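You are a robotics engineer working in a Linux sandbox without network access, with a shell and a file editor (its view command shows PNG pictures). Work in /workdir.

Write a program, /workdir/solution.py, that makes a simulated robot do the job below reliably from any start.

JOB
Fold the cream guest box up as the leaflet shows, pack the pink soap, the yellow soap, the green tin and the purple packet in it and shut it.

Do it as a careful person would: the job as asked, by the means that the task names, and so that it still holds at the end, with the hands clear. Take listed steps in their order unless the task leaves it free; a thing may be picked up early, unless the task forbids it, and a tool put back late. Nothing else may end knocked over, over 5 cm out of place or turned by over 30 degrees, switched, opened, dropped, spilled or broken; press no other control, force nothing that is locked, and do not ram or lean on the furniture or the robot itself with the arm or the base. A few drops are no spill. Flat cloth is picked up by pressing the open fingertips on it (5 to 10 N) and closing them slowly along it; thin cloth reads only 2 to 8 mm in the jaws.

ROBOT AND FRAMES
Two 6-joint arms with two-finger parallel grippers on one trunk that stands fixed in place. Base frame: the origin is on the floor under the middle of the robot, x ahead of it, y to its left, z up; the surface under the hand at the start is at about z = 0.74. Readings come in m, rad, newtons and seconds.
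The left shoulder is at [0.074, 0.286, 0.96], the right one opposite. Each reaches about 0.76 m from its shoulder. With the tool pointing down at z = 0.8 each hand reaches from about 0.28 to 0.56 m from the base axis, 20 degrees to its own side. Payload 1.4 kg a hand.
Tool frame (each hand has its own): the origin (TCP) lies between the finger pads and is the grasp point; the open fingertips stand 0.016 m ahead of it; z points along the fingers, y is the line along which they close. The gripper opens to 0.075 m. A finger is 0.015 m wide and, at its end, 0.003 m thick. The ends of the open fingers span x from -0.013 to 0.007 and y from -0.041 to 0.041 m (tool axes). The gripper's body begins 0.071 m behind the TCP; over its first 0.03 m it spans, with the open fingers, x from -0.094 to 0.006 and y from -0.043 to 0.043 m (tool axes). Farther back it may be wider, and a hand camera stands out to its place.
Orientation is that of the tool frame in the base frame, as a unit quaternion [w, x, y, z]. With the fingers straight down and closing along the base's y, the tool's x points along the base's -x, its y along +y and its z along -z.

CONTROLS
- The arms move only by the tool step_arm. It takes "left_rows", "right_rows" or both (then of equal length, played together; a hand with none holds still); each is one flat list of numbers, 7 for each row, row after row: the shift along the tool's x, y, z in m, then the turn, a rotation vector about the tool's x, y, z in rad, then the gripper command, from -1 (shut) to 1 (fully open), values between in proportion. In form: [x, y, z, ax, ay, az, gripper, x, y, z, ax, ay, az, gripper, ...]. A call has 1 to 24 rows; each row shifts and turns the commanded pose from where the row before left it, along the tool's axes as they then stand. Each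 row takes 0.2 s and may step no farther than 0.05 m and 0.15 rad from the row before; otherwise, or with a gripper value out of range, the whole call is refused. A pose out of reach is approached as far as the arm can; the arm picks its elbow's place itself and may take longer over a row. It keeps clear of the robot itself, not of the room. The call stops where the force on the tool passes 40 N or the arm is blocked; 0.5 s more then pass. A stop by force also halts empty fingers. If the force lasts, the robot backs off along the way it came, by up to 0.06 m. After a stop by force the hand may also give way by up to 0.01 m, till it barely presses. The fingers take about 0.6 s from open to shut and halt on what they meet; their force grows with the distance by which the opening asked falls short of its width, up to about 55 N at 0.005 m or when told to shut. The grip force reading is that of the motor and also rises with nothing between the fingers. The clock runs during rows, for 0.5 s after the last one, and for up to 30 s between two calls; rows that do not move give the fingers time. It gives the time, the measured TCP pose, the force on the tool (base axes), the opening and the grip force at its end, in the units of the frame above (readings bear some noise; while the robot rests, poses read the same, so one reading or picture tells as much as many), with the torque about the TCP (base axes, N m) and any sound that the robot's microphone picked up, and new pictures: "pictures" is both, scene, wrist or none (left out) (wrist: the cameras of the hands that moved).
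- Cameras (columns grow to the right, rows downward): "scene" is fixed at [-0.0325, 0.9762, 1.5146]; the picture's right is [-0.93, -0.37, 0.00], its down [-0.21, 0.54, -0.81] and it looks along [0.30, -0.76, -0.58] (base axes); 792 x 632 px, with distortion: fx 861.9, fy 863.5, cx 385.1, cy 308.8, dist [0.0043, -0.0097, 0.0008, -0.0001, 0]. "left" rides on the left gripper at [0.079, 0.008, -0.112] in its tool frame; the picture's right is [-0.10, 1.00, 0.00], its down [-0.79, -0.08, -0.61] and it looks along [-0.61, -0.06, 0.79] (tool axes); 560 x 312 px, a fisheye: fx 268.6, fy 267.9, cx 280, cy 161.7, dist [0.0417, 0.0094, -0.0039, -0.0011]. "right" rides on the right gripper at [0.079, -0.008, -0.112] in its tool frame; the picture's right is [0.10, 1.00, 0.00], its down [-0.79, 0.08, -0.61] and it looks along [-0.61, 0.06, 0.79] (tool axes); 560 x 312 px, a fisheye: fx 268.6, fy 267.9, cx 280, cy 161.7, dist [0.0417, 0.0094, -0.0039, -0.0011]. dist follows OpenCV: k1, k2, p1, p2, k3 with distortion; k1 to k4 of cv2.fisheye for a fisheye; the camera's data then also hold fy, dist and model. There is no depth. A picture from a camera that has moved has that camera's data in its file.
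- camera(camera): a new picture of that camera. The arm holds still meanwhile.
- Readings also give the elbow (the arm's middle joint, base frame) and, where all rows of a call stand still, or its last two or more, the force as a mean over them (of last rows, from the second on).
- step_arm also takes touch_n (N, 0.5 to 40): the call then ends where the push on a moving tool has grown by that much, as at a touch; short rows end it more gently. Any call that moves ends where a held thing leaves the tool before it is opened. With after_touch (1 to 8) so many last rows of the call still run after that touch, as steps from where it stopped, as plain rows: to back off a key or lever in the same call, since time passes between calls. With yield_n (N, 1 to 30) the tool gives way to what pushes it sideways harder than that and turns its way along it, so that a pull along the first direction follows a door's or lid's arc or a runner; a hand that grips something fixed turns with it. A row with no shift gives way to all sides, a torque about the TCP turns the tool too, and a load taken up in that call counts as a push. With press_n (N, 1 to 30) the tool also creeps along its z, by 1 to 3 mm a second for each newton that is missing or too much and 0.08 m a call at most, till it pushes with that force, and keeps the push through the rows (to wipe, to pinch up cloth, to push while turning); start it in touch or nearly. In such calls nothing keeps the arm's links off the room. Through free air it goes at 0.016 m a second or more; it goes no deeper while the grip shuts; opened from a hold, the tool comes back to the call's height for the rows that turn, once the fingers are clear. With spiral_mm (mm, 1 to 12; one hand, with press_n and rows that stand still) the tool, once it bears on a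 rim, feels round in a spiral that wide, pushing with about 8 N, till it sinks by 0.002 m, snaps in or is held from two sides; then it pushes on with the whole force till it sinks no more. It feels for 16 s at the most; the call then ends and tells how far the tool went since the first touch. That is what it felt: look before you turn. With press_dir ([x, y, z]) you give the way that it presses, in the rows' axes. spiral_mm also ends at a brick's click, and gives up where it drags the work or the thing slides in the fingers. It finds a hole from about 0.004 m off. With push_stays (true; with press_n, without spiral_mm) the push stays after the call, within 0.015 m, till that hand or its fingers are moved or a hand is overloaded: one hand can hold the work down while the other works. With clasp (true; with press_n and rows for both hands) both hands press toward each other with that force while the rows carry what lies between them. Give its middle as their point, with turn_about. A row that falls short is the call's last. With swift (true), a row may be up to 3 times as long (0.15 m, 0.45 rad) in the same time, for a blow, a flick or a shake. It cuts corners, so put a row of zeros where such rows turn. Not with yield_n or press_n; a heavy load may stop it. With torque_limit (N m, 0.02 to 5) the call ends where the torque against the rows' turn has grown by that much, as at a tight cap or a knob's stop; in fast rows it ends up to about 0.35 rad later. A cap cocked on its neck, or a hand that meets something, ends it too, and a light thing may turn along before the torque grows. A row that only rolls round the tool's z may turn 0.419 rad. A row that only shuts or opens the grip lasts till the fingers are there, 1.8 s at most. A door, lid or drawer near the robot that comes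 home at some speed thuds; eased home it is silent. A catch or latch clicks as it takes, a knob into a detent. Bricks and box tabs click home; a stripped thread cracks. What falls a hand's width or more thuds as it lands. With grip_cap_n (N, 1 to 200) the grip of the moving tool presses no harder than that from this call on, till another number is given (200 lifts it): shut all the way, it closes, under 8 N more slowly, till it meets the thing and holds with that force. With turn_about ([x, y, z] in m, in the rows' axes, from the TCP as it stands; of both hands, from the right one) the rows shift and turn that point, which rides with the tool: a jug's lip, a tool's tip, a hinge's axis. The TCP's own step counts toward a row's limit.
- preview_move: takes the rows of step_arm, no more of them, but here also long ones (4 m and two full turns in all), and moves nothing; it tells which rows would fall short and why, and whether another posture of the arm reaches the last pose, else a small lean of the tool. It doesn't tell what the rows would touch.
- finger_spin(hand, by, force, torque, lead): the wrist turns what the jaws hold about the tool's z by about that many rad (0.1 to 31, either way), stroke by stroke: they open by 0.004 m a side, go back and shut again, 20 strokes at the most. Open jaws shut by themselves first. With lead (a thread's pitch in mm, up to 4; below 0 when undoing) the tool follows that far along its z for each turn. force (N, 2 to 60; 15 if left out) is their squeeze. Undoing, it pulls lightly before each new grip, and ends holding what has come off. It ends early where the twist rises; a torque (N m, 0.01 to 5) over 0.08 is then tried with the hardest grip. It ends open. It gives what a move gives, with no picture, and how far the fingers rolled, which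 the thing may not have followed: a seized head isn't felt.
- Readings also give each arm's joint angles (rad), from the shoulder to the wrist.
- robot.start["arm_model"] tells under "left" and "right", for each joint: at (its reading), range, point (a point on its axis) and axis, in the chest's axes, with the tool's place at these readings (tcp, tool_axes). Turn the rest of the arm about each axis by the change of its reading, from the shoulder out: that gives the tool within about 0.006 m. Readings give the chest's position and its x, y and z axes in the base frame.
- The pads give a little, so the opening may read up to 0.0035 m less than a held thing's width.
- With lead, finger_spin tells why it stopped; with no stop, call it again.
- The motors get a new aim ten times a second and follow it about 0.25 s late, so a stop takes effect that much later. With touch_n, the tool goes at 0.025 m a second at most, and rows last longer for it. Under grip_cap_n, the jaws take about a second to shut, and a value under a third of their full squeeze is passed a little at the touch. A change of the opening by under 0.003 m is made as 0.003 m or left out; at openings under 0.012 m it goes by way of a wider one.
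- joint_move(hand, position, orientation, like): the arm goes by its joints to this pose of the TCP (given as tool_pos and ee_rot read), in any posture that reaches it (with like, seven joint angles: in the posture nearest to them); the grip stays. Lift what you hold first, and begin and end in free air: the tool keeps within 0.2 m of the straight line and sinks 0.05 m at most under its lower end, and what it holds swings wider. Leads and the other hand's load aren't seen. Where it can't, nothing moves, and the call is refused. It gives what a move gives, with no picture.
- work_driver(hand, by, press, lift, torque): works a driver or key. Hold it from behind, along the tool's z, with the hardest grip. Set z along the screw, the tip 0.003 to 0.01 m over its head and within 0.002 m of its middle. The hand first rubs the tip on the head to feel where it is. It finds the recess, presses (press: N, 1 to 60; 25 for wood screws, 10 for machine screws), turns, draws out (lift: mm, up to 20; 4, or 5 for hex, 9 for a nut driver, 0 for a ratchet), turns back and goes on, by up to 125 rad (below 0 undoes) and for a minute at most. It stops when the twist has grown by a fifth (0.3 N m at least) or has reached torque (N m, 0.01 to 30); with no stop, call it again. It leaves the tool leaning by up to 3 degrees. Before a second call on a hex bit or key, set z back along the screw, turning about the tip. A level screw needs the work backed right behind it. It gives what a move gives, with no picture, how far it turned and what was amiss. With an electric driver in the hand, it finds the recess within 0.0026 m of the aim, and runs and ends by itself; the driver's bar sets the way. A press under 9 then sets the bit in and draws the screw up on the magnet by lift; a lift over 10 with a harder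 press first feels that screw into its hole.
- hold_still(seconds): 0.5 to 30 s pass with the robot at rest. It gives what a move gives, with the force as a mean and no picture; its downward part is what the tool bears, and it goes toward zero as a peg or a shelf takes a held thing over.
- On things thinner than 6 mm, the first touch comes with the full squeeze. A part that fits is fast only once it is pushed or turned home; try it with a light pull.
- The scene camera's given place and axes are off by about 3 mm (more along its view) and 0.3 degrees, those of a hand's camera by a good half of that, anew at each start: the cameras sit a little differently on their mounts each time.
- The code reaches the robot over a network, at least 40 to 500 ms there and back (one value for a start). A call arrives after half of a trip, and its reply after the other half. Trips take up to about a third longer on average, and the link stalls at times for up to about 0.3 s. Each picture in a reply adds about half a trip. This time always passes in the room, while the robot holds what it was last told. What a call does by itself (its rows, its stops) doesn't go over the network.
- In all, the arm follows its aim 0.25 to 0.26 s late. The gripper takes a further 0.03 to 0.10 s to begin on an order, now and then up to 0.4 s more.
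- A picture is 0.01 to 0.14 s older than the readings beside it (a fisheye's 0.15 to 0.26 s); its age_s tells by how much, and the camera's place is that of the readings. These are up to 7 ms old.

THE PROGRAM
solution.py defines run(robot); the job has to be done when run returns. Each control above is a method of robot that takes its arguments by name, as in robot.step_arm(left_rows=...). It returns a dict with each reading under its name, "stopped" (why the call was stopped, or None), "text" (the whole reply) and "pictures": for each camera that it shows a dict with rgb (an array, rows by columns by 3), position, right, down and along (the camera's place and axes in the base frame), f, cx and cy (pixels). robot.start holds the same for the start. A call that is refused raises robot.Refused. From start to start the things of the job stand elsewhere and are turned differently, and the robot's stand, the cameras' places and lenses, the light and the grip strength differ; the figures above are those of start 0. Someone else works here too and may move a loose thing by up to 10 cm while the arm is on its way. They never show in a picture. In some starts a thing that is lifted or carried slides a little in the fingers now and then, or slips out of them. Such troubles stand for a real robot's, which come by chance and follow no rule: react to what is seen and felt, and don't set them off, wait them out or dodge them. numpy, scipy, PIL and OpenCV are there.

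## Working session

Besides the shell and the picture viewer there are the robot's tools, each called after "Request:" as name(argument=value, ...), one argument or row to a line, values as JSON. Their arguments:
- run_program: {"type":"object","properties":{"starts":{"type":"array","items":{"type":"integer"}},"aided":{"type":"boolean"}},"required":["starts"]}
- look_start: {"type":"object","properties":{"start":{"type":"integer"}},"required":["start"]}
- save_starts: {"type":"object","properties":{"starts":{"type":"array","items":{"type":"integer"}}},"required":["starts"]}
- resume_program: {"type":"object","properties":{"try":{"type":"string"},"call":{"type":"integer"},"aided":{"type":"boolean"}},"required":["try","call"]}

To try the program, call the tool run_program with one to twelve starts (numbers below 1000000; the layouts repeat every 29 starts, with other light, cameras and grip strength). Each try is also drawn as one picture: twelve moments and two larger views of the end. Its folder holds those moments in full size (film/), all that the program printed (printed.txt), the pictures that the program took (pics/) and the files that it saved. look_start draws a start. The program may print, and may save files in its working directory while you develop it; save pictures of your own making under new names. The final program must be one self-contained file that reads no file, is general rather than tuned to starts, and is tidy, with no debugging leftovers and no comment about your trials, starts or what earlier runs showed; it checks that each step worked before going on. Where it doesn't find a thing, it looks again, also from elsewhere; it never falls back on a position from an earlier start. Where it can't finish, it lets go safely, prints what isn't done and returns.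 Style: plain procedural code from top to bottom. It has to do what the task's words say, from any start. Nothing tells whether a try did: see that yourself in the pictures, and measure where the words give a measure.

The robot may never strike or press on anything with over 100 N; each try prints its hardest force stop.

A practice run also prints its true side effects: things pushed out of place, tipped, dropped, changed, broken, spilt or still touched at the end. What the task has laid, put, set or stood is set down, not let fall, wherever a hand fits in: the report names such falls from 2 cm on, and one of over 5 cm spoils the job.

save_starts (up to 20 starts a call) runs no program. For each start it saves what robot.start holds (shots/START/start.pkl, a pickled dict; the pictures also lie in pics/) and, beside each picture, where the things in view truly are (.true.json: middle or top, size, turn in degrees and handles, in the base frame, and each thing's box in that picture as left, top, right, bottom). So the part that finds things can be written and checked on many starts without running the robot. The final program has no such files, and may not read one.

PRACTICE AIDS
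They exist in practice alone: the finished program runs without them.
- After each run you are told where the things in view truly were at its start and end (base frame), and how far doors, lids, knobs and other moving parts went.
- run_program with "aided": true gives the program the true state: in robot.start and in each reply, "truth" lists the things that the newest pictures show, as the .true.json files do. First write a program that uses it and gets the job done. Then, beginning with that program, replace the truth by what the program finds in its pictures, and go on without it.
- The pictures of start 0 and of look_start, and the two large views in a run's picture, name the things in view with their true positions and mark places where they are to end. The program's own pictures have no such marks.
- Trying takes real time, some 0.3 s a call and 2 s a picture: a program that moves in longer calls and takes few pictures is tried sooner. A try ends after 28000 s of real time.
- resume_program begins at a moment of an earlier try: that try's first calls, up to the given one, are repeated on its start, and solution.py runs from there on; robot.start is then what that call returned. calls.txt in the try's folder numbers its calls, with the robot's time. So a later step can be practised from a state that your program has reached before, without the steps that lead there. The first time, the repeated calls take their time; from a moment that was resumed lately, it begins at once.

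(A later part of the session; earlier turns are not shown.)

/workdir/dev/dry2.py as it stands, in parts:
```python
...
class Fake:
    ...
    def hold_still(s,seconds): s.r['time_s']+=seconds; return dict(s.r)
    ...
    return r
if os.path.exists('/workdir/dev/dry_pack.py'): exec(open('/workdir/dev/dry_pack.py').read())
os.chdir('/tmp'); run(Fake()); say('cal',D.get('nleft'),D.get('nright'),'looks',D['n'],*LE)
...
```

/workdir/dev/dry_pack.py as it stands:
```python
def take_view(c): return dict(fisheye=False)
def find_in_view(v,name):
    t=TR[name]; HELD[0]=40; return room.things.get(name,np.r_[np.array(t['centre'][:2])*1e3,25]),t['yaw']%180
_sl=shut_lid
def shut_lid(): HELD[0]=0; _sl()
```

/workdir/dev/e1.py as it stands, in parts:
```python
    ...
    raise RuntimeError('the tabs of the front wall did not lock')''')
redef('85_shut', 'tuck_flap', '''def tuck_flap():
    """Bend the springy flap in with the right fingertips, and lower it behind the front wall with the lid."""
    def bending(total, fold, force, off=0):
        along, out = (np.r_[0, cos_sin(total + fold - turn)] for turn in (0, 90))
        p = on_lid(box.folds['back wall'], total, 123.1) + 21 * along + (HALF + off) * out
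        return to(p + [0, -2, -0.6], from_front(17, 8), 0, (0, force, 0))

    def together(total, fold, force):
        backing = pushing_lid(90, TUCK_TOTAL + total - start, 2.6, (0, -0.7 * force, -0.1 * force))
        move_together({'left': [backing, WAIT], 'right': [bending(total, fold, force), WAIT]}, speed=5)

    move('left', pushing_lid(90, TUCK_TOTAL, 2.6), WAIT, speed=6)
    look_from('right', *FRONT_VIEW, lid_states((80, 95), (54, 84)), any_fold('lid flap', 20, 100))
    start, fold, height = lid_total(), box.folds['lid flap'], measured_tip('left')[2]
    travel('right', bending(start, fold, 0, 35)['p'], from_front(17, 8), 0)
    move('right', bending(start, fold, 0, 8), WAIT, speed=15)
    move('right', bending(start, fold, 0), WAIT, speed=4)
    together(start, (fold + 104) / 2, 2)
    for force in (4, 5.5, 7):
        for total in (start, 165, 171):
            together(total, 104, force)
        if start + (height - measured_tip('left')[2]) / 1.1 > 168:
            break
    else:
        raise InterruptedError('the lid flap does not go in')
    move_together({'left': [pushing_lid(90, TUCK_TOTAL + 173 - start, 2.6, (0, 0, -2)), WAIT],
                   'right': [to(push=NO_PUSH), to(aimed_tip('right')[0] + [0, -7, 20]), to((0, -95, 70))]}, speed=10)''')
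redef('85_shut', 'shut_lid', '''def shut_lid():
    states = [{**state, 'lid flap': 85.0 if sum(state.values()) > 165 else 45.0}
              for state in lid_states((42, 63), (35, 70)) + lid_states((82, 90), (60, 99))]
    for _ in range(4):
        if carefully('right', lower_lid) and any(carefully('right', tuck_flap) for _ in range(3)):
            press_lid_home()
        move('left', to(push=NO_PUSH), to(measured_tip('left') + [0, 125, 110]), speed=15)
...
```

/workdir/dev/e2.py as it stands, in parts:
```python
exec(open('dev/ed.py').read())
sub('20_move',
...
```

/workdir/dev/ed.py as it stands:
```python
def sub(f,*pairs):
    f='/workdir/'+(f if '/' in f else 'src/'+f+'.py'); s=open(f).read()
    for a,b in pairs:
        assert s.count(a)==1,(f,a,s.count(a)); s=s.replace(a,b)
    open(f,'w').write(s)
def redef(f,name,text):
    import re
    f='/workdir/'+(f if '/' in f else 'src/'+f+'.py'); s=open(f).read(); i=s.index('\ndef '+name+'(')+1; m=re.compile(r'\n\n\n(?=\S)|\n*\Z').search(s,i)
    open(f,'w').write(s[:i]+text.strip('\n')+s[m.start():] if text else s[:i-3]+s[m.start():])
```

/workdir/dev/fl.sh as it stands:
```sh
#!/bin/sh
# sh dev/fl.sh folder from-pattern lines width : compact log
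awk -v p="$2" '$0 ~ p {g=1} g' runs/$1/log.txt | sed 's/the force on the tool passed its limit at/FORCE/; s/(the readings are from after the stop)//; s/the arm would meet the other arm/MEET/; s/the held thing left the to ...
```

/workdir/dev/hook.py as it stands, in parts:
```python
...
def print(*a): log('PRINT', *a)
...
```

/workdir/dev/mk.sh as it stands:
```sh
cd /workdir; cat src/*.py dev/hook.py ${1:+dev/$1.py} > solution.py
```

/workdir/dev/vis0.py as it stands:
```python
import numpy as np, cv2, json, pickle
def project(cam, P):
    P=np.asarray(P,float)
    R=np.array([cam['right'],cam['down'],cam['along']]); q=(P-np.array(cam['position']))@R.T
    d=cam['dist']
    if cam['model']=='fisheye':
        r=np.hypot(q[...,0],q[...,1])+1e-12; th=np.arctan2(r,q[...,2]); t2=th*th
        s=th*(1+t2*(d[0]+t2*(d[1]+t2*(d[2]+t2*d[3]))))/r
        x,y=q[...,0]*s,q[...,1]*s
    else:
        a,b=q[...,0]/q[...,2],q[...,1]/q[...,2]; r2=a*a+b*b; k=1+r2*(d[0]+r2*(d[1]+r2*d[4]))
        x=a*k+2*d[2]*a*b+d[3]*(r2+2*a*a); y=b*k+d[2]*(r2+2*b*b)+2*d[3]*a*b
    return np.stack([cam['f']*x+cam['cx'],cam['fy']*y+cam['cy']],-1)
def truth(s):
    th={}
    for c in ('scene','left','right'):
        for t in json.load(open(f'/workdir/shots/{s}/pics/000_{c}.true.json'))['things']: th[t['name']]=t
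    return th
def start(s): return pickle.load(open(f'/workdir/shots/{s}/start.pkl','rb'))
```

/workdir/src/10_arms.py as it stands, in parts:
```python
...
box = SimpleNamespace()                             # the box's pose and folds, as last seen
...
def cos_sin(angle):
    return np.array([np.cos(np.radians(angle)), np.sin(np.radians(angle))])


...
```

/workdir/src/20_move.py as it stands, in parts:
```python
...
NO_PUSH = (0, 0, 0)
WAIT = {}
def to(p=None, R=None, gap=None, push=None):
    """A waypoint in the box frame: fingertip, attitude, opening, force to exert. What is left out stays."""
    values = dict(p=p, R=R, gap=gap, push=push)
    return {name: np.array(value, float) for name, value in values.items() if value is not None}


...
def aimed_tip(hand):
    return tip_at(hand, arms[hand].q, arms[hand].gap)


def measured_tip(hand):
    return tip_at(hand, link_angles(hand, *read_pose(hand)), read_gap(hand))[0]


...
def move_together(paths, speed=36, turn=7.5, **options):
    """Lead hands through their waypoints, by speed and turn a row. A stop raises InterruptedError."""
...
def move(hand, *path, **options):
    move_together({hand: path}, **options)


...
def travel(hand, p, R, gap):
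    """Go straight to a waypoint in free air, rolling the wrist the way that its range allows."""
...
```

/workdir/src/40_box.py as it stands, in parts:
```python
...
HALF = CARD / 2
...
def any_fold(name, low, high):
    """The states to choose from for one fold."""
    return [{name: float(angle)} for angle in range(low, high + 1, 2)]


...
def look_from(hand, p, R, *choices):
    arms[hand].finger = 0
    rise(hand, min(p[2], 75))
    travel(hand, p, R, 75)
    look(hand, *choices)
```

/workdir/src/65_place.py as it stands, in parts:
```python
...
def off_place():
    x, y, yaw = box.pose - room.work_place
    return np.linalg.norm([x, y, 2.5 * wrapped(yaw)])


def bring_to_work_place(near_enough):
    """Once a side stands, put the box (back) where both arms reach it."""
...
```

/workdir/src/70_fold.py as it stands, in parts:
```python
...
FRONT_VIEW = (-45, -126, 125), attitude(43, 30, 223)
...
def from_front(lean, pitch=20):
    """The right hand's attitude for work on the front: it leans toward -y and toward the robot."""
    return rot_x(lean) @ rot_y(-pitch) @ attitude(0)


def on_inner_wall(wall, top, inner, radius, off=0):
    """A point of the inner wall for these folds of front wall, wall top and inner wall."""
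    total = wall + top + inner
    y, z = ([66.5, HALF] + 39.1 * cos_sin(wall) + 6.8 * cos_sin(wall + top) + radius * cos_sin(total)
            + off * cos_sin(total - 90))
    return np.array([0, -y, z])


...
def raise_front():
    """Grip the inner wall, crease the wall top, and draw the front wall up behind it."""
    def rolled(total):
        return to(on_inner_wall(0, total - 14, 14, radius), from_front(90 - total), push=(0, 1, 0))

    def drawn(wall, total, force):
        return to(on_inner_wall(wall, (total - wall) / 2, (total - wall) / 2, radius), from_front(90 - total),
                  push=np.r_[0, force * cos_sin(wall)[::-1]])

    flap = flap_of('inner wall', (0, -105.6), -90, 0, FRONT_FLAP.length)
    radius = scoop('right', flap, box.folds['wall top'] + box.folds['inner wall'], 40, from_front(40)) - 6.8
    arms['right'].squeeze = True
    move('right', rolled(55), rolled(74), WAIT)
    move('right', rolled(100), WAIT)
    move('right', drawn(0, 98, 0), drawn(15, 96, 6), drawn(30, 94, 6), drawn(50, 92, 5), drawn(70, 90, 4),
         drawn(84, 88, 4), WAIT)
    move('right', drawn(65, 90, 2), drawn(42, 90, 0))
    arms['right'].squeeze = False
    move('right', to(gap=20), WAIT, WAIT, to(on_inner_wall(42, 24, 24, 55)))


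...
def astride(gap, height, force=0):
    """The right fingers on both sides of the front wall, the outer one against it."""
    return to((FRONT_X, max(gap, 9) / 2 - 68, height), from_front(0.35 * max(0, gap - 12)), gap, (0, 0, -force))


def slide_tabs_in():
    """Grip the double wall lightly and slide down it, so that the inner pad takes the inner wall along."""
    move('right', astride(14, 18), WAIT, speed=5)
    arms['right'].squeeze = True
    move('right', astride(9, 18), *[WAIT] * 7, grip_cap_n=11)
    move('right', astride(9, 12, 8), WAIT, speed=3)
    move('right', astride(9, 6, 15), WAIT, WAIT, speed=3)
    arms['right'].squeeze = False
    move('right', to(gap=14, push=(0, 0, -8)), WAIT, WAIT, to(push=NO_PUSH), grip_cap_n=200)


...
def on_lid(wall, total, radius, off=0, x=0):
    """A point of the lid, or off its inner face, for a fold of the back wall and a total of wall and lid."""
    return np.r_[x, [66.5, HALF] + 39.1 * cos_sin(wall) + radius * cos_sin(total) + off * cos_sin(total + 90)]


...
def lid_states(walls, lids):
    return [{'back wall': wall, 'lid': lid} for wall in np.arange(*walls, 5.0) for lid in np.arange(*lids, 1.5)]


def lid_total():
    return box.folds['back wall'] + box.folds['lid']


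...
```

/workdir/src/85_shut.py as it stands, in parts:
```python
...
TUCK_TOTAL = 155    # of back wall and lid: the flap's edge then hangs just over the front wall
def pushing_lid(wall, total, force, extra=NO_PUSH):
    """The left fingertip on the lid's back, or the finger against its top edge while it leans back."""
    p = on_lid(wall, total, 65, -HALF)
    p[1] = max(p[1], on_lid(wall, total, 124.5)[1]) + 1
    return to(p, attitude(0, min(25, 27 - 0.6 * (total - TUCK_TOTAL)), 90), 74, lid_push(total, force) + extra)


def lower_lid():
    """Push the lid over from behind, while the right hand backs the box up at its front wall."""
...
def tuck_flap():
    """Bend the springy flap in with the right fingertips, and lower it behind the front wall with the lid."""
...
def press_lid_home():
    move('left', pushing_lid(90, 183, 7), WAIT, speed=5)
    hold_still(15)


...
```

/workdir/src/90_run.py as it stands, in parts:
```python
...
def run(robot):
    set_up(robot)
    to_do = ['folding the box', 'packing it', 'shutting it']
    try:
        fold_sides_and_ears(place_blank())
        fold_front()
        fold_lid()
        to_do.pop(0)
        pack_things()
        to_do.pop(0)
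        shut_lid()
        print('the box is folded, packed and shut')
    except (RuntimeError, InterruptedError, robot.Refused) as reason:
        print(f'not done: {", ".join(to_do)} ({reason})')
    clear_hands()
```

```bash
cd /workdir && sh dev/fl.sh 069_start124 'MARK lock_front call 367' 44 120 | sed 's/box[-0-9,]* *//' | awk 'NR>15'; for s in 116 128 131; do echo == $s; sh dev/fl.sh 069_start$s 'MARK lock_front' 34 120 | sed 's/box[-0-9,]* *//' | awk 'NR>2' | sed '/unpin/,$d'; done
```

```text
723 . slide_tab r:-11.4,-59.6,2.9 F0,2,14 g15.5/10 WT=41
725 . slide_tab r:-10.8,-61.1,3.6 F1,2,3 g14.9/7 WT=43
727 . lock_fron r:-9.2,-57.4,6.2 F-1,-1,1 g24.2/2 FW=88 WT=34 IW=118
727    !! s ['row 3 (left hand): FORCE 40 N ']
731 PRINT lock_front was stopped: row 3 (left hand): FORCE 40 N 
734 . let_go r:-25.9,-53.8,80.6 F0,-1,-1 g38.1/0 FW=52 WT=22 IW=76
736 LOOK27 383,185,-1 e-1.5,-0.5,0.6 674/0.68/29  FW=49(52) WT=28(22) IW=72(76)
744 . unpin l:-47.9,14.2,8.6 F-2,0,5 g13.3/0  
748 . unpin l:-32.8,20.2,17.5 F0,1,-1 g16.1/0  
754 . pin l:-25.1,23.5,12.8 F0,0,1 g0.0/40  
756 . pin l:-25.4,24.9,5.8 F-1,0,29 g0.0/41  
756 MARK lock_front call 403
762 . push_fron r:-9.2,-68.5,26.4 F0,-3,-0 g72.2/2  FW=90
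766 . push_fron r:-9.8,-67.1,16.9 F1,-0,4 g28.5/2  WT=31 IW=112
768 . lock_fron r:-10.7,-52.2,4.1 F1,4,1 g32.2/4  FW=86 WT=29 IW=107
768    !! s ['row 3 (right hand): LEFT']
772 . lock_fron r:-10.3,-55.3,3.6 F0,0,0 g25.1/2  FW=89 WT=30 IW=120
774 . lock_fron r:-10.8,-57.3,3.0 F1,-2,3 g19.5/8  WT=34 IW=125
775 . lock_fron r:-11.0,-59.0,3.0 F-0,-1,4 g16.4/18  WT=40
776 . slide_tab r:-10.4,-59.8,3.7 F2,1,-3 g15.5/14  WT=42
779 . slide_tab r:-10.4,-60.5,3.8 F0,0,-4 g15.2/12  
780 . slide_tab r:-10.8,-59.0,3.5 F1,2,6 g15.2/11  
782 . slide_tab r:-11.5,-58.9,2.9 F-0,0,14 g15.2/12  WT=44
782    !! s ['row 3 (right hand): LEFT']
788 . slide_tab r:-9.5,-60.8,4.3 F-2,-2,0 g14.3/2  WT=49 IW=121
790 . slide_tab r:-9.6,-60.4,6.8 F2,5,-2 g14.3/3  
792 . slide_tab r:-10.3,-62.4,6.1 F-1,-3,-5 g11.5/8  WT=51
794 . slide_tab r:-9.7,-62.2,6.1 F3,5,7 g10.2/8  FW=91 WT=55
796 . slide_tab r:-11.0,-61.4,3.4 F-0,2,12 g9.3/7  WT=59
== 116
575 . push_fron r:-9.7,-39.7,38.1 F-0,-0,4 g42.6/1  FW=83 WT=88 IW=19
576 . press_inn r:-9.9,-41.4,32.2 F-3,-0,7 g42.6/2  FW=85 WT=92 IW=25
578 . press_inn r:-9.4,-47.3,20.8 F-0,1,5 g39.9/1  FW=88 WT=98 IW=47
579 . press_inn r:-8.8,-52.7,17.0 F-2,-0,6 g29.4/2  IW=58
581 . lock_fron r:-15.5,-53.4,3.0 F1,2,0 g32.3/1  WT=95 IW=47
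582 . lock_fron r:-15.7,-56.8,2.7 F-1,-1,2 g24.1/8  IW=60
583 . lock_fron r:-16.1,-57.5,3.1 F-1,-3,3 g22.1/29  WT=93 IW=66
583    !! s ['row 3 (right hand): LEFT']
587 . lock_fron r:-15.3,-64.5,4.6 F-0,0,3 g14.5/2  WT=72 IW=100
588 . slide_tab r:-15.7,-64.5,5.5 F4,5,-5 g14.9/4  
591 . slide_tab r:-15.1,-67.2,5.7 F0,-1,-4 g9.2/8  FW=90 WT=70 IW=110
592 . slide_tab r:-14.6,-67.0,6.1 F-1,-1,7 g9.2/8  WT=77 IW=104
592    !! s ['heard: click, click']
594 . slide_tab r:-14.2,-66.6,5.4 F-0,1,14 g9.2/8  WT=80 IW=100
596 . slide_tab r:-14.6,-69.8,3.4 F-2,-2,3 g14.2/0 
597 . lock_fron r:-11.6,-67.1,4.3 F0,0,0 g24.1/0 IW=99
598 . lock_fron r:-9.6,-64.1,61.5 F-0,-1,-1 g24.1/0 
602 . press_wal r:-10.4,-61.7,44.0 F-1,-0,19 g0.0/40 WT=89 IW=90
604 . press_wal r:-9.4,-62.9,86.4 F-1,-2,-1 g0.0/40 
== 128
624 . push_fron r:-8.8,-40.3,39.3 F1,-1,6 g44.9/1 FW=91 WT=88 IW=11
626 . press_inn r:-9.3,-42.8,31.5 F-1,-1,8 g42.2/1 WT=98 IW=18
628 . press_inn r:-8.3,-46.0,27.1 F0,1,8 g39.4/1 IW=31
629 . press_inn r:-8.3,-49.1,15.9 F-0,2,5 g36.7/1 IW=52
631 . lock_fron r:-13.4,-55.1,3.2 F0,3,0 g32.0/6 FW=88 WT=94 IW=48
631    !! s ['row 3 (right hand): LEFT']
635 . lock_fron r:-13.7,-57.6,2.9 F-1,-0,2 g24.1/6 WT=97 IW=59
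636 . lock_fron r:-13.8,-57.8,3.0 F-1,-2,4 g23.1/25 IW=61
637 . lock_fron r:-14.0,-60.7,3.9 F-1,-4,6 g17.0/21 FW=89 WT=76 IW=91
638 . slide_tab r:-14.7,-62.3,3.0 F-2,-5,-6 g15.3/12 WT=74 IW=96
641 . slide_tab r:-14.3,-62.6,3.5 F1,1,-5 g15.0/9 IW=98
642 . slide_tab r:-14.0,-62.4,4.5 F1,1,7 g15.0/9 
644 . slide_tab r:-13.2,-62.8,4.8 F-1,1,14 g14.6/8 
646 . slide_tab r:-12.3,-63.9,5.1 F2,3,-1 g13.9/0 IW=104
647 . slide_tab r:-12.4,-63.1,15.0 F0,-0,-0 g13.9/0 WT=76 IW=102
650 . slide_tab r:-11.9,-65.4,15.1 F-1,-2,-0 g9.2/17 WT=78
651 . slide_tab r:-11.6,-65.1,16.0 F-2,-1,9 g9.2/17 
651    !! s ['heard: click, click']
653 . slide_tab r:-11.6,-64.8,16.3 F-0,-0,20 g9.2/16 WT=80 IW=101
653    !! s ['row 2 (right hand): FORCE 41 N ']
655 PRINT lock_front was stopped: row 2 (right hand): FORCE 41 N 
658 . let_go r:-29.7,-69.2,49.5 F0,0,-1 g28.2/0 IW=98
== 131
696 . push_fron r:-8.9,-40.5,37.3 F2,1,5 g42.6/1  FW=84 WT=91 IW=18
697 . press_inn r:-8.1,-42.3,33.6 F1,2,6 g42.7/1  IW=26
699 . press_inn r:-8.8,-46.1,21.7 F0,1,5 g40.0/1  FW=88 WT=97 IW=45
700 . press_inn r:-8.2,-51.1,15.8 F-1,1,4 g30.7/2  IW=58
702 . lock_fron r:-14.0,-53.7,3.0 F1,2,1 g30.8/3  IW=49
704 . lock_fron r:-13.5,-57.0,2.9 F2,3,3 g23.4/10  IW=60
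704    !! s ['row 3 (right hand): LEFT']
709 . lock_fron r:-14.4,-63.9,3.4 F-0,-1,2 g18.5/0  FW=89 WT=70 IW=106
710 . lock_fron r:-14.3,-62.4,3.4 F0,-1,3 g14.6/0  
712 . slide_tab r:-11.8,-62.3,14.8 F2,3,-2 g14.6/0  
714 . slide_tab r:-10.7,-64.7,15.6 F0,0,1 g9.0/16  IW=110
716 . slide_tab r:-11.5,-63.6,16.1 F-0,-1,9 g8.6/37  WT=72 IW=108
718 . slide_tab r:-11.7,-63.1,16.3 F1,0,20 g8.6/37  
718    !! s ['row 2 (right hand): FORCE 42 N ']
721 PRINT lock_front was stopped: row 2 (right hand): FORCE 42 N 
724 . let_go r:-30.4,-64.5,49.5 F2,2,-0 g25.7/0  WT=78 IW=101
728 LOOK27 374,147,1 e-1.4,1.3,0.8 471/0.69/7  FW=87(89) WT=87(78) IW=85(101)
736    !! s ['heard: click, click']
739 . press_wal r:-12.0,-60.1,43.3 F1,0,20 g0.0/44  WT=88 IW=91
741 . press_wal r:-9.7,-62.8,87.2 F-1,-0,-1 g0.0/44  
```

```bash
cd /workdir && for d in runs/06[2479]_*; do a=$(awk '/MARK fold_front/{g=1} g' $d/log.txt | sed 's/[lr][fb]e=[0-9]* *//g; s/[LR]S=[0-9]* *//g; s/box[-0-9,]* *//'); echo "${d#runs/}: $(echo "$a" | grep -m1 'pinch_up.*WT' | cut -d' ' -f7-) | $(echo "$a" | grep -B1 -A1 -m1 'raise_fro' | cut -d' ' -f7- | tr '\n' '|')"; done | grep WT | sed 's/_start/_/'; sed -n '/^def pinch_up/,/^def felt/p' src/60_flaps.py | head -40
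```

```text
062_29:  WT=29 IW=14 |  FW=7 WT=25 IW=11| WT=46 IW=15| WT=78 IW=13|
062_39: WT=30 IW=14 |  FW=8 WT=25 IW=11| FW=9 WT=45 IW=14| WT=75|
062_46: WT=30 IW=14 |  FW=3 WT=30 IW=17| FW=7 WT=48 IW=19| FW=9 WT=72|
062_48:  WT=30 IW=14 |  FW=7 WT=28 IW=13| FW=10 WT=48 IW=15| WT=74|
064_60: WT=30 IW=14 |  FW=9 WT=24 IW=11| FW=7 WT=43 IW=16| WT=77|
064_63:  WT=8 | in row 6 (right hand): the held thing left the tool; the commanded pose is now the measured one']|WT=8 IW=-0||
064_70: WT=7 IW=-1 |  FW=7 WT=32 IW=11| WT=53 IW=14| WT=79|
064_72: WT=30 IW=14 | FW=11 WT=21 IW=8|WT=35 IW=14|WT=64|
064_77:  WT=30 IW=14 | in row 6 (left hand): the force on the tool passed its limit at 40 N (the readings are from after the stop); the commanded pose is now the measured one']|in row 6 (left hand): the force on the tool passed its limit at 40 N (the readings are from after the stop); the commanded pose is now the measured one|FW=0 WT=11 IW=0|
067_100:  WT=30 IW=14 |  FW=12 WT=26 IW=11| WT=46 IW=15| FW=10 WT=76 IW=13|
067_104:  WT=30 IW=14 | FW=8 WT=25 IW=11|WT=46 IW=14|WT=76|
067_109:  WT=8 |  FW=10 WT=29 IW=11| WT=47 IW=16| FW=11 WT=75|
067_115: WT=30 IW=14 |  FW=11 WT=24 IW=10| WT=44 IW=14| WT=75|
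067_88: WT=29 IW=15 |  FW=9 WT=26 IW=11| WT=47 IW=15| WT=77 IW=13|
067_90:  WT=8 |  FW=5 WT=27 IW=14| WT=48 IW=18| FW=7 WT=74|
067_91:  WT=8 |  FW=10 WT=29 IW=9| FW=13 WT=47 IW=14| WT=74|
067_94: WT=29 IW=14 |  FW=7 WT=27 IW=14| WT=51| WT=79|
067_96: WT=30 IW=14 |  FW=9 WT=27 IW=12| WT=48 IW=15| WT=78 IW=13|
067_97:  WT=8 IW=-1 |  FW=10 WT=30 IW=9| FW=13 WT=46 IW=14| WT=74|
067_98:  WT=8 |  FW=9 WT=28 IW=10| FW=11 WT=47 IW=14| WT=75|
069_116:  WT=30 IW=14 |  FW=8 WT=26 IW=16| WT=46 IW=21| WT=73|
069_118:  WT=8 | FW=10 WT=24 IW=11|WT=46 IW=15|FW=8 WT=80 IW=13|
069_121: WT=30 IW=14 |  FW=4 WT=27 IW=12| WT=50 IW=16| WT=79|
069_122:  WT=30 IW=14 |  FW=10 WT=27 IW=11| WT=48 IW=15| WT=77 IW=13|
069_124:  WT=23 IW=23 |  FW=7 WT=19 IW=23| FW=10 WT=26 IW=38| IW=64|
069_128: WT=9 |  FW=9 WT=27 IW=13| FW=7 WT=51 IW=15| WT=79 IW=13|
069_130: WT=2 |  FW=10 WT=26 IW=11| FW=8 WT=49 IW=15| WT=78 IW=13|
069_131:  WT=30 IW=14 |  FW=8 WT=26 IW=16| WT=45 IW=21| WT=72|
069_132:  WT=29 IW=14 |  FW=8 WT=27 IW=14| WT=49 IW=17| WT=76|
069_135: WT=8 |  FW=8 WT=26 IW=13| FW=6 WT=49 IW=17| WT=76|
069_136:  WT=30 IW=14 |  FW=8 WT=26 IW=15| WT=48 IW=19| WT=74|
069_139:  WT=30 IW=14 |  FW=12 WT=26 IW=11| WT=46 IW=16| WT=72|
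def pinch_up(flap):
    """Lift a flat flap a little: press one fingertip behind its hinge, squeeze its edge with the other, roll."""
    def level(gap, roll=0):
        return leaning(flap, np.degrees(2.3 / gap) + roll)

    def pressing(force):
        return -1.2 * flap.direction - [0, 0, force]

    arms['left'].finger = -flap.outer_finger
    gap, spot = flap.length + 4.5, beside(flap, -4.5)
    roll = free_lean(flap, spot, -34, box.pose)
    travel('left', beside(flap, -9.5, 62), level(gap + 10), gap + 10)
    move('left', to(beside(flap, -9.5, 11)), speed=25)
    move('left', to(beside(flap, -9.5)), to(push=(0, 0, -4)), WAIT, to(beside(flap, -6.5), level(gap + 4), gap + 4),
         to(spot, level(gap), gap, pressing(4)), WAIT, WAIT, to(push=pressing(26)), WAIT, speed=4)
    move('left', to(gap=gap - 4), WAIT, WAIT)
    move('left', to(R=level(gap, roll - 3), push=pressing(24)), turn=4)
    move('left', to(R=level(gap, roll + 17)))
    move('left', to(gap=gap + 8), WAIT, to(push=NO_PUSH), to(beside(flap, -4.5, 30)))


def felt_weight(hand):
```

```bash
cd /workdir && sh dev/fl.sh 069_start132 'MARK tuck_flap call 751' 40 150 | sed 's/g7[45].[0-9]\/[0-9] *//; s/g0.0\/[0-9]* *//' | awk 'NR>2' | cut -c1-125 | sed -n '1p;5,7p;11,34p'; sed -n '/^def fit_box/,$p' src/40_box.py
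```

```text
1337 LOOK52 382,86,-0 e1.0,-0.0,-0.6 248/0.60/11  BW=94(91) LID=62(66) fl=60(55)
1348 . together l:-1.8,6.0,68.1 F-2,2,2 r:0.6,-51.1,72.3 F-3,-7,1 box2,4,0 BW=84 LID=74 fl=78
1350 . together l:-0.7,4.6,58.9 F-2,2,2 r:0.6,-52.5,56.1 F1,-3,4 box2,5,0 LID=80 fl=82
1351 . together l:-0.7,4.2,58.5 F-1,6,7 r:1.7,-54.1,51.5 F-1,-4,3 box2,5,0 BW=85
1359 . together l:-2.8,0.9,68.9 F2,1,0 r:6.5,-14.4,90.9 F1,1,-1 LID=72 fl=55
1361 . together l:-0.4,-10.7,64.3 F-0,1,0 r:5.0,-16.5,70.7 F-2,-1,0 box1,-11,-1 BW=88
1363 . together l:-0.1,-11.7,55.9 F-1,0,0 r:6.1,-17.9,60.4 F1,0,2 box1,-11,-1 LID=80
1363 PRINT tuck_flap was stopped: the lid flap does not go in
1366 . let_go r:-8.5,-69.4,85.8 F2,3,1 g14.0/0 box-6,-48,-6 BW=85 LID=72 fl=42
1366 MARK tuck_flap call 771
1368 . tuck_flap l:-1.1,9.1,64.4 F1,-1,0 box-6,-48,-6 
1370 LOOK53 372,37,-5 e1.5,0.5,0.0 196/0.40/9 322/0.61/11  BW=76(71) LID=57(62) rw=102(90) fl=45(47)
1382 . tuck_flap r:-0.5,-31.2,136.6 F-0,-0,1 BW=71 LID=62 fl=47
1384 . tuck_flap r:-0.7,-31.4,129.6 F1,0,0 
1387 . together l:-0.4,7.3,66.5 F-1,1,1 r:2.6,-18.4,123.2 F-0,-0,0 BW=89 LID=68
1388 . together l:-0.1,2.1,68.5 F0,1,2 r:4.1,1.8,121.5 F-2,-1,1 
1392 . together l:-0.1,-5.3,45.5 F-2,3,6 r:4.8,-21.5,59.9 F0,1,1 BW=91 LID=85 fl=34
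1394 . together l:-0.1,-5.1,44.2 F-1,3,9 r:5.2,-22.6,47.1 F-0,-0,0 fl=26
1398 . together l:-1.1,-1.2,69.8 F2,0,-2 r:3.7,3.6,120.1 F0,-0,-2 BW=88 LID=70 fl=42
1402 . together l:-0.2,-3.8,41.4 F-0,4,4 r:4.7,-13.3,86.2 F-0,-6,11 LID=93 lw=91 fl=-21
1403 . together l:0.1,-3.5,38.4 F-2,4,4 r:4.7,-15.8,82.6 F-1,-8,14 LID=95 fl=-51
1408 . together l:-2.4,0.2,70.2 F1,2,-0 r:3.7,5.3,120.4 F0,-2,-2 box-0,-3,2 BW=84 LID=72 fl=-6
1411 . together l:-0.0,-3.3,40.5 F-1,5,4 r:6.6,-11.8,85.4 F1,-6,11 box-0,-3,2 BW=87 LID=94 fl=-34
1413 . together l:0.2,-3.0,38.0 F-1,6,6 r:6.5,-14.2,82.1 F-2,-9,13 box-0,-3,2 LID=96 fl=-57
1413 PRINT tuck_flap was stopped: the lid flap does not go in
1416 . let_go r:-10.5,-61.5,82.4 F1,1,-0 g14.0/0 box-0,-3,2 fl=-62
1416 MARK tuck_flap call 790
1419 . tuck_flap l:-2.7,9.3,63.1 F1,0,-0 box-0,-3,2 BW=85 LID=81 fl=-12
def fit_box(views, choices, reach, step, yaw_reach):
    """Find the box near where it was; choices holds a list of states for each part that may have moved."""
    folds, lead = dict(box.folds), np.inf
    loose = waiting = [name for states in choices for name in states[0]]
    pose = search_pose(views, box.pose, folds, loose, reach, step, yaw_reach)
    if step > 3:
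        pose = search_pose(views, pose, folds, loose, 12, 2, 5)
    pose = refine_box(views, pose, folds, {}, (4, 2.5), loose)[0]
    views = [widened(views[0], 2)] + [aligned(widened(view, 2), pose, folds, loose) for view in views[1:]]
    for states in choices:
        waiting = waiting[len(states[0]):]
        state, margin = search_states(views, pose, folds, states, waiting)
        folds, lead = {**folds, **state}, min(lead, margin)
    spreads = {name: 6 if name in loose else 2 for name in PANELS if name in loose or folds[name] != 0}
    pose, fitted, in_sight, found = refine_box(views, pose, folds, spreads, (3, 2, 2))
    folds.update({name: fitted[name] for name in loose})
    return SimpleNamespace(pose=pose, folds=folds, found=found, share=found / (in_sight + 1), lead=lead)


def look(hand, *choices):
    """Update the box's pose and folds from all cameras, led by that of this hand; in doubt look from higher up."""
    earlier = []
    for height, heading in ((150, -25), (200, 20), (None, None)):
        views = [take_view(camera) for camera in (hand, 'scene', OTHER[hand])] + earlier
        fit = fit_box(views, choices, 24, 3, 12)
        if fit.share < 0.55:
            fit = max(fit, fit_box(views, choices, 160, 8, 90), key=lambda fit: fit.found)
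        if fit.found > 60 and fit.share > 0.45 and (fit.lead > 2.5 or not height):
            box.pose, box.folds = fit.pose, fit.folds
            return
        if height:
            earlier.append(views[0])
            height = max(height, aimed_tip(hand)[0][2])
            rise(hand, height)
            y = box.pose[1] + (60 if hand == 'left' else -170)
            travel_over(hand, (min(box.pose[0] - 20, 380), y, height), attitude(heading, 12, 180))
    raise RuntimeError('the box cannot be made out')


def look_from(hand, p, R, *choices):
    arms[hand].finger = 0
    rise(hand, min(p[2], 75))
    travel(hand, p, R, 75)
    look(hand, *choices)
```

```bash
cd /workdir && sed -n '/^def drag/,$p' src/65_place.py
```

```text
def drag(hand, goal):
    """Shift the box under the fingertips that pin it, which hold on the card better than the table does."""
    p, start = aimed_tip(hand)[0], measured_tip(hand)
    shift = np.r_[(goal - box.pose)[:2], 0] @ rot_z(box.pose[2])
    move(hand, to(push=2.5 * unit(shift) - [0, 0, 8]), to(p + shift), WAIT, speed=12)
    catch_up(hand, 5)
    box.pose = np.r_[from_box(measured_tip(hand) - start, box.pose)[:2], box.pose[2]]
    move(hand, to(p, push=(0, 0, -6)))
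    unpin(hand)


def drag_blank(goal):
    spot = from_box(MIDDLE, box.pose)
    away = np.r_[(spot - arms['left'].chain['points'][0])[:2], 0]
    distance = np.linalg.norm(away)
    spot -= np.clip(distance - 480, 0, 60) * unit(away)
    bearing = np.degrees(np.arctan2(away[1], away[0])) - box.pose[2]
    lean = np.clip((distance - 380) / 5, 0, 22)
    pin('left', into_box(spot, box.pose) + [0, 0, CARD], attitude(bearing, lean, bearing + 180), 8)
    drag('left', goal)


def slide_by_side(sign, goal):
    """Carry the box toward a pose by one of its raised sides, as far as the wrist turns."""
    def reachable(heading):
        flap = side_flap(sign, heading)
        p, R = beside(flap, 0, 40), leaning(flap, 0)
        q = best_posture('left', p, R, 0, box.pose)[0]
        for count, pose in enumerate(way):
            q, margin = posture('left', p, R, 0, q, pose)
            if margin < 0.1:
                return count
        return len(way)

    def carried(pose, lift):
        return to(into_box(from_box(p, pose), box.pose) + [0, 0, lift], rot_z(pose[2] - box.pose[2]) @ R)

    arms['left'].finger = 0
    way = list(poses_between(box.pose, goal, 5 + int(abs(wrapped(goal[2] - box.pose[2])) / 10)))
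    flap = side_flap(sign, max((-90, 90), key=reachable))
    way = way[:reachable(flap.heading)]
    if not way:
        raise InterruptedError('out of reach')
    grip_upright(flap)
    p, R = aimed_tip('left')
    move('left', *[carried(pose, 7) for pose in way], WAIT, speed=20, turn=5)
    catch_up('left', 3)
    box.pose = way[-1]
    move('left', to(aimed_tip('left')[0] - [0, 0, 5]), WAIT, to(gap=56 if box.folds[flap.name] < 75 else 24),
         WAIT, WAIT, WAIT, to(beside(flap, 6, 62)))


def off_place():
    x, y, yaw = box.pose - room.work_place
    return np.linalg.norm([x, y, 2.5 * wrapped(yaw)])


def bring_to_work_place(near_enough):
    """Once a side stands, put the box (back) where both arms reach it."""
    def awkwardness(sign):
        flap = side_flap(sign)
        handy = any(can_hold('left', beside(flap, 0, 26), attitude(heading), box.pose) for heading in (-90, 90))
        return not handy, box.folds[flap.name] < 36, from_box(flap.hinge, box.pose)[0]

    for _ in range(6):
        if off_place() < near_enough:
            return
        step_aside('right')
        raised = [sign for sign in SIDE if box.folds[SIDE[sign] + ' side'] > 20]
        sign = min(raised, key=awkwardness)
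        carefully('left', slide_by_side, sign, room.work_place)
        rise('left', 95)
        look('left', any_fold(SIDE[sign] + ' side', 22, 110))
        near_enough += 4
    raise RuntimeError('the box could not be brought within reach of both arms')


def check_pin():
    """If the box has slid while a hand held it down, put it back and pin it anew."""
    for hand in HANDS:
        details = arms[hand].pinning
        if details and (off_place() > 50 or np.linalg.norm((measured_tip(hand) - details[0])[:2]) > 18):
            unpin(hand)
            bring_to_work_place(25)
            pin(hand, *details)


def watch_box():
    """Put the right hand where it is out of the left one's way and its camera looks along the sides."""
    travel_over('right', room.work_place + [-20, -240, 110], attitude(85, 45, -95), 0)


def place_blank():
    """Find the blank, calibrate on it and shift it to where a side can be raised; return that side."""
    find_blank()
    calibrate(4)
    survey_table()
    choose_work_place()
    goal, flap = choose_first_side()
    for _ in range(3):
        if np.linalg.norm((goal - box.pose)[:2]) < 16:
            break
        carefully('left', drag_blank, goal)
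        rise('left', 130)
        look('left')
        goal, flap = choose_first_side()
    calibrate(10)
    return flap
```

```bash
cd /workdir && sed -n '1,40p' src/40_box.py; for s in 121 122 139; do grep -A6 'LOOK' runs/069_start$s/log.txt | grep -E 'lower_lid l|LOOK' | tail -7 | head -5 | sed 's/g7[45].[0-9]\/[0-9] *//; s/g0.0\/[0-9]* *//' | cut -c1-130; done
```

```text
# ---------------------------------------------------------------------------------- the blank

CARD = 2.7
HALF = CARD / 2
SIDE = {-1: 'left', 1: 'right'}


def panel_table():
    """Each panel's parent and its outline on the flat blank, which begins and ends on its hinge."""
    def both_halves(corners):
        return corners + [(-x, y) for x, y in corners[::-1]]

    panels = {'front wall': ('base', both_halves([(88, -66.5), (88, -105.6)])),
              'wall top': ('front wall', both_halves([(84.5, -105.6), (84.5, -112.4)])),
              'inner wall': ('wall top', both_halves([(84.5, -112.4), (81, -151), (65.5, -151), (64, -154),
                                                      (32, -154), (30.5, -151)])),
              'back wall': ('base', both_halves([(88, 66.5), (88, 105.6)])),
              'lid': ('back wall', both_halves([(82.1, 105.6), (82.1, 228.7)])),
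              'lid flap': ('lid', both_halves([(76.8, 228.7), (66.5, 259)]))}
    for sign, side in SIDE.items():
        for name, parent, corners in (
                ('side', 'base', [(86.5, -64.5), (126, -64.5), (126, 64.5), (86.5, 64.5)]),
                ('front ear', side + ' side', [(89.5, -63), (89.5, -115), (114, -115), (124, -96), (124, -63)]),
                ('back ear', side + ' side', [(89.5, 63), (89.5, 109), (114.5, 109), (124, 90), (124, 63)]),
                ('lid wing', 'lid', [(82.1, 111.6), (94, 116), (102, 124), (113.3, 144), (113.3, 210.5),
                                     (82.1, 222.5)])):
            panels[f'{side} {name}'] = parent, [(sign * x, y) for x, y in corners]
    table = {}
    for name, (parent, corners) in panels.items():
        outline = np.array([(x, y, HALF) for x, y in corners])
        if np.cross(outline[-1] - outline[0], outline.mean(0) - outline[0])[2] > 0:
            outline = outline[::-1]
        axis = unit(outline[0] - outline[-1])
        table[name] = dict(parent=parent, outline=outline, axis=axis, outward=np.cross([0, 0, 1], axis))
    return table


PANELS = panel_table()
1419 LOOK53 379,75,-1 e2.2,1.3,0.5 311/0.69/17  BW=60(52) LID=43(50) lw=101(94) rw=102(91) fl=45(42)
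1431 . lower_lid l:-1.5,110.8,98.5 F0,0,1 box2,1,0 
1432 . lower_lid l:-1.9,73.2,98.3 F3,1,0 box2,1,0 BW=56
1436 . lower_lid l:-2.5,19.7,80.0 F1,1,1 r:0.0,-68.5,32.7 F-0,-2,-0 box2,3,0 BW=80 LID=66
1437 . lower_lid l:-2.2,8.3,64.8 F0,0,2 r:-0.0,-68.3,32.7 F1,-1,0 box2,3,0 lbe=89 rbe=89 BW=84 LID=76
1361 LOOK49 373,95,-0 e0.6,1.2,0.4 372/0.67/60  BW=52(52) LID=53(52) rw=99(90) fl=38(39)
1375 . lower_lid l:-0.1,114.7,93.4 F-2,-1,1 box1,2,0 
1376 . lower_lid l:-0.3,75.5,94.9 F3,1,-1 box1,2,0 BW=54
1380 . lower_lid l:-2.1,25.4,85.8 F-1,2,2 r:-2.2,-69.7,30.1 F-1,-1,2 box1,2,0 BW=76 LID=63 lw=93
1381 . lower_lid l:-2.0,7.1,65.1 F0,0,2 r:-2.3,-69.6,30.0 F1,-1,1 box1,2,0 lbe=89 rbe=89 BW=84 LID=76 lw=92
1207 LOOK49 370,74,-4 e0.4,2.9,0.3 573/0.70/36  BW=56(52) LID=46(50) rw=101(91) fl=39(42)
1218 . lower_lid l:-0.8,116.5,96.8 F-0,0,-0 box0,3,0 
1219 . lower_lid l:-1.0,77.3,97.7 F1,0,-0 box0,3,0 BW=55
1222 . lower_lid l:-1.7,22.2,81.4 F-0,1,1 r:-1.2,-66.7,31.1 F-1,-1,-1 box0,5,0 rbe=88 BW=79 LID=66
1224 . lower_lid l:-1.5,9.7,65.5 F0,1,1 r:-0.7,-66.9,31.0 F-1,-0,-0 box0,6,0 lbe=89 BW=84 LID=75
```

```bash
cd /workdir && export OMP_NUM_THREADS=1 OPENBLAS_NUM_THREADS=1 && python3 - <<'E'
exec(open('dev/ed.py').read())
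redef('85_shut','tuck_flap','''def tuck_flap():
    """Bend the springy flap in with the right fingertips, and lower it behind the front wall with the lid."""
    def bending(total, fold, force, off=0):
        along, out = (np.r_[0, cos_sin(total + fold - turn)] for turn in (0, 90))
        p = on_lid(wall, total, 123.1) + 22 * along + (HALF + off) * out
        return to(p + [0, -2, -0.6], from_front(17, 8), 0, (0, force, 0))

    def together(sink, total, fold, force):
        backing = pushing_lid(90, TUCK_TOTAL + sink, 2.6, (0, -0.75 * force, -0.1 * force))
        move_together({'left': [backing, WAIT], 'right': [bending(total, fold, force), WAIT]}, speed=5)
        if measured_tip('right')[1] > -36:
            raise InterruptedError('the fingers slid off the lid flap')

    look_from('right', *FRONT_VIEW, lid_states((80, 95), (54, 84)), any_fold('lid flap', 20, 100))
    move('left', pushing_lid(90, TUCK_TOTAL, 2.6), WAIT, speed=6)
    wall, start, fold = min(91, box.folds['back wall']), lid_total(), box.folds['lid flap']
    height = measured_tip('left')[2]
    if not 150 < start < 166:
        raise InterruptedError('the lid is not where its flap can be tucked in')
    travel('right', bending(start, fold, 0, 35)['p'], from_front(17, 8), 0)
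    move('right', bending(start, fold, 0, 8), WAIT, speed=15)
    move('right', bending(start, fold, 0), WAIT, speed=4)
    together(0, (start + 165) / 2, (fold + 104) / 2, 2)
    for force in (4.5, 5.5, 6):
        for sink, total in ((0, 164), (7, 167), (13, 171)):
            together(sink, total, 104, force)
        if start + (height - measured_tip('left')[2]) / 1.1 > 168 and measured_tip('right')[2] < 50:
            break
    else:
        raise InterruptedError('the lid flap does not go in')
    move_together({'left': [pushing_lid(90, TUCK_TOTAL + 15, 2.6, (0, 0, -2)), WAIT],
                   'right': [to(push=NO_PUSH), to(aimed_tip('right')[0] + [0, -7, 20]), to((0, -95, 70))]}, speed=10)
''')
redef('85_shut','shut_lid','''def release_lid():
    move_together({'left': [to(push=NO_PUSH)], 'right': [to(push=NO_PUSH), to((0, -110, 70))]}, speed=12)
    move('left', to(measured_tip('left') + [0, 125, 110]), speed=15)
    hold_still(4)


def shut_lid():
    states = [{**state, 'lid flap': 85.0 if sum(state.values()) > 165 else 45.0}
              for state in lid_states((42, 63), (14, 70)) + lid_states((82, 90), (60, 99))]
    for _ in range(5):
        if off_place() > 70:
            bring_to_work_place(30)
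        try:
            lower_lid()
            tuck_flap()
            press_lid_home()
        except (InterruptedError, RuntimeError) as reason:
            print(f'shutting was stopped: {reason}')
        release_lid()
        look_from('right', *FRONT_VIEW, states)
        if lid_total() > 174:
            return
    raise RuntimeError('the lid does not stay shut')
''')
sub('70_fold',("return to(on_inner_wall(0, total - 14, 14, radius), from_front(90 - total), push=(0, 1, 0))",
 "return to(on_inner_wall(5, total - 19, 14, radius), from_front(90 - total), push=(0, force, 0))"),
 ("def rolled(total):","def rolled(total, force):"),
 ("rolled(55), rolled(74), WAIT","rolled(52, 4), rolled(74, 4), WAIT"),("rolled(100), WAIT","rolled(103, 1), WAIT"),
 ("drawn(0, 98, 0), drawn(15, 96, 6)","drawn(5, 100, 0), drawn(17, 96, 6)"),
 ("astride(9, 6, 15)","astride(9, 8, 12)"))
E
sh dev/mk.sh x5; python3 dev/dry2.py 0 | tail -8; sed -n '/^def turn_up/,$p' src/60_flaps.py
```

```text
53 PLAN 405,130,-10 -> 405,130,-10 left side -90 work 370,145,0
1297 PRINT shutting was stopped: the lid is not where its flap can be tucked in
1332 PRINT shutting was stopped: the lid is not where its flap can be tucked in
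1368 PRINT shutting was stopped: the lid is not where its flap can be tucked in
1403 PRINT shutting was stopped: the lid is not where its flap can be tucked in
1439 PRINT shutting was stopped: the lid is not where its flap can be tucked in
1451 PRINT not done: shutting it (the lid does not stay shut)
cal 7 10 looks 66 LS:27.0/36 LS:9.375/10 RS:9.0/36 RS:8.75/10 lw:18.0/36 rw:18.0/36
def turn_up(flap):
    """Take a slightly raised flap by its faces and turn it past upright."""
    def held(fold, force=0):
        return to(on_flap(flap, fold, radius), leaning(flap, 90 - fold), 0, (0, 0, -force))

    arms['left'].finger = flap.outer_finger
    lean = free_lean(flap, beside(flap, flap.length + 14, 25), 36, box.pose)
    beyond = -free_lean(flap, beside(flap, -15, 25), -20, box.pose)
    radius = scoop('left', flap, box.folds[flap.name], lean, leaning(flap, lean))
    move('left', *[held(fold, fold / 150) for fold in np.linspace(90 - lean, 90 + beyond, 9)[1:]], WAIT)
    move('left', held(90 + 0.6 * beyond), held(90 + 0.3 * beyond), held(90), to(beside(flap, 27, radius), gap=36),
         WAIT, to(beside(flap, 27, 58)))


def stand_up(flap):
    """Raise a flap, in steps, till it stays about half way up."""
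    least = 12      # from this fold on, a finger gets under the edge
    most, mishaps = 0 if box.folds[flap.name] == 0 else 34, 0
    for _ in range(16):
        look_at_flap(flap, 0, most, mishaps)
        fold = box.folds[flap.name]
        if min(fold, most) > 38:
            return
        check_pin()
        if fold < least:
            carefully('left', pinch_up, flap)
            least, most = 12, 34
        elif carefully('left', turn_up, flap):
            most = 72
        else:
            least, most, mishaps = min(least + 8, 28), 56, mishaps + 1
    raise RuntimeError(f'the {flap.name} did not come up')


def grip_upright(flap):
    """Grip a standing flap from above, so that it ends upright."""
    fold, radius = box.folds[flap.name], flap.length - 13
    arms['left'].finger = 0
    if fold < 65:
        lean = free_lean(flap, beside(flap, flap.length + 5, 45), 65 - fold, box.pose)
        radius = scoop('left', flap, fold, lean, leaning(flap, lean))
        move('left', to(on_flap(flap, 90, radius), leaning(flap, 0)))
        arms['left'].finger = 0
    else:
        overhang = flap.length * cos_sin(fold)[0]
        travel('left', beside(flap, overhang / 2, 62), leaning(flap, 0), abs(overhang) + 26)
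        move('left', WAIT, to(beside(flap, overhang / 2, radius)), to(on_flap(flap, 90, radius), gap=8), WAIT,
             to(gap=0), WAIT, WAIT, WAIT, speed=12)
    check_grip('left', flap.name)


def overbend(flap, stages, seconds):
    """Roll a standing flap inward in the grip, press it on down with the outer finger and let the crease set."""
    def stage(fold, share, gap, force, dip):
        along, down = force * cos_sin(dip)
        return to(on_flap(flap, fold, radius, HALF), leaning(flap, share * (inward if share < 0 else outward)), gap,
                  -along * flap.direction - [0, 0, down])

    grip_upright(flap)
    radius = min(flap.length - 7.5, measured_tip('left')[2] - HALF)
    arms['left'].finger = flap.outer_finger
    inward = -free_lean(flap, beside(flap, -15, 22), -35, box.pose)
    outward = free_lean(flap, beside(flap, -25, 15), 16, box.pose)
    move('left', *[stage(90 + s * inward, -s, 0, 3, 35 + s * inward) for s in np.linspace(0, 1, 4)], WAIT)
    move('left', stage(90 + inward, -1, 0, 6.5, inward + 4), *[stage(*row) for row in stages[:-2]])
    if np.linalg.norm(measured_tip('left') - flap.hinge) < 0.45 * radius:
        raise InterruptedError(f'the finger slipped down the {flap.name}')
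    move('left', *[stage(*row) for row in stages[-2:]], WAIT)
    hold_still(seconds)
    move('left', stage(135, stages[-1][1], 24, 4, 58), stage(115, 0, 24, 1.5, 40), stage(93, 0, 24, 0, 0),
         to(beside(flap, 11, radius)), to(beside(flap, 11, 60)))


def ease_back(flap):
    """Bend a flap that stays too far in a little outward again."""
    radius = flap.length - 14
    grip_upright(flap)
    move('left', to(on_flap(flap, 76, radius), leaning(flap, free_lean(flap, beside(flap, 6, radius), 14, box.pose))),
         WAIT, WAIT, to(on_flap(flap, 88, radius), leaning(flap, 0)), to(gap=24), WAIT, to(beside(flap, 0, 60)))


def set_upright(flap, span, stages, seconds):
    """Crease a standing flap till it stays upright by itself."""
    creased = mishaps = 0
    for tries in range(8):
        look_at_flap(flap, 10, 120 if tries else 76, mishaps)
        fold = box.folds[flap.name]
        if span[0] - tries / 2 <= fold <= span[1] + tries:
            return
        check_pin()
        top, share, gap, force, dip = stages[-1]
        harder = (top + 3 * creased, share, gap, force * (1 + 0.12 * creased), dip)
        if fold > span[1]:
            mishaps += not carefully('left', ease_back, flap)
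        elif fold < 30:
            stand_up(flap)
        elif carefully('left', overbend, flap, stages[:-1] + [harder], seconds):
            creased += 1
        else:
            mishaps += 1
    raise RuntimeError(f'the {flap.name} does not stay upright')
```

```bash
cd /workdir && export OMP_NUM_THREADS=1 OPENBLAS_NUM_THREADS=1 && python3 - <<'E'
exec(open('dev/ed.py').read())
sub('85_shut',("move('left', to(measured_tip('left') + [0, 125, 110]), speed=15)","move('left', to((0, max(135, measured_tip('left')[1]), 160)), speed=15)"))
s=open('dev/dry_pack.py').read()
s+='''_ll,_tf=lower_lid,tuck_flap
def lower_lid(): _ll(); box.folds.update({'back wall':91,'lid':67})
def tuck_flap(): _tf(); box.folds.update({'back wall':88,'lid':92,'lid flap':88})
'''
open('dev/dry_pack.py','w').write(s)
E
sh dev/mk.sh x5; python3 dev/dry2.py 0 | tail -4
```

```text
35 PLAN 377,99,-10 -> 405,130,-10 left side -90 work 370,145,0
53 PLAN 405,130,-10 -> 405,130,-10 left side -90 work 370,145,0
1340 PRINT the box is folded, packed and shut
cal 7 10 looks 58 LS:27.0/36 LS:9.375/10 RS:9.0/36 RS:8.75/10 lw:18.0/36 rw:18.0/36
```

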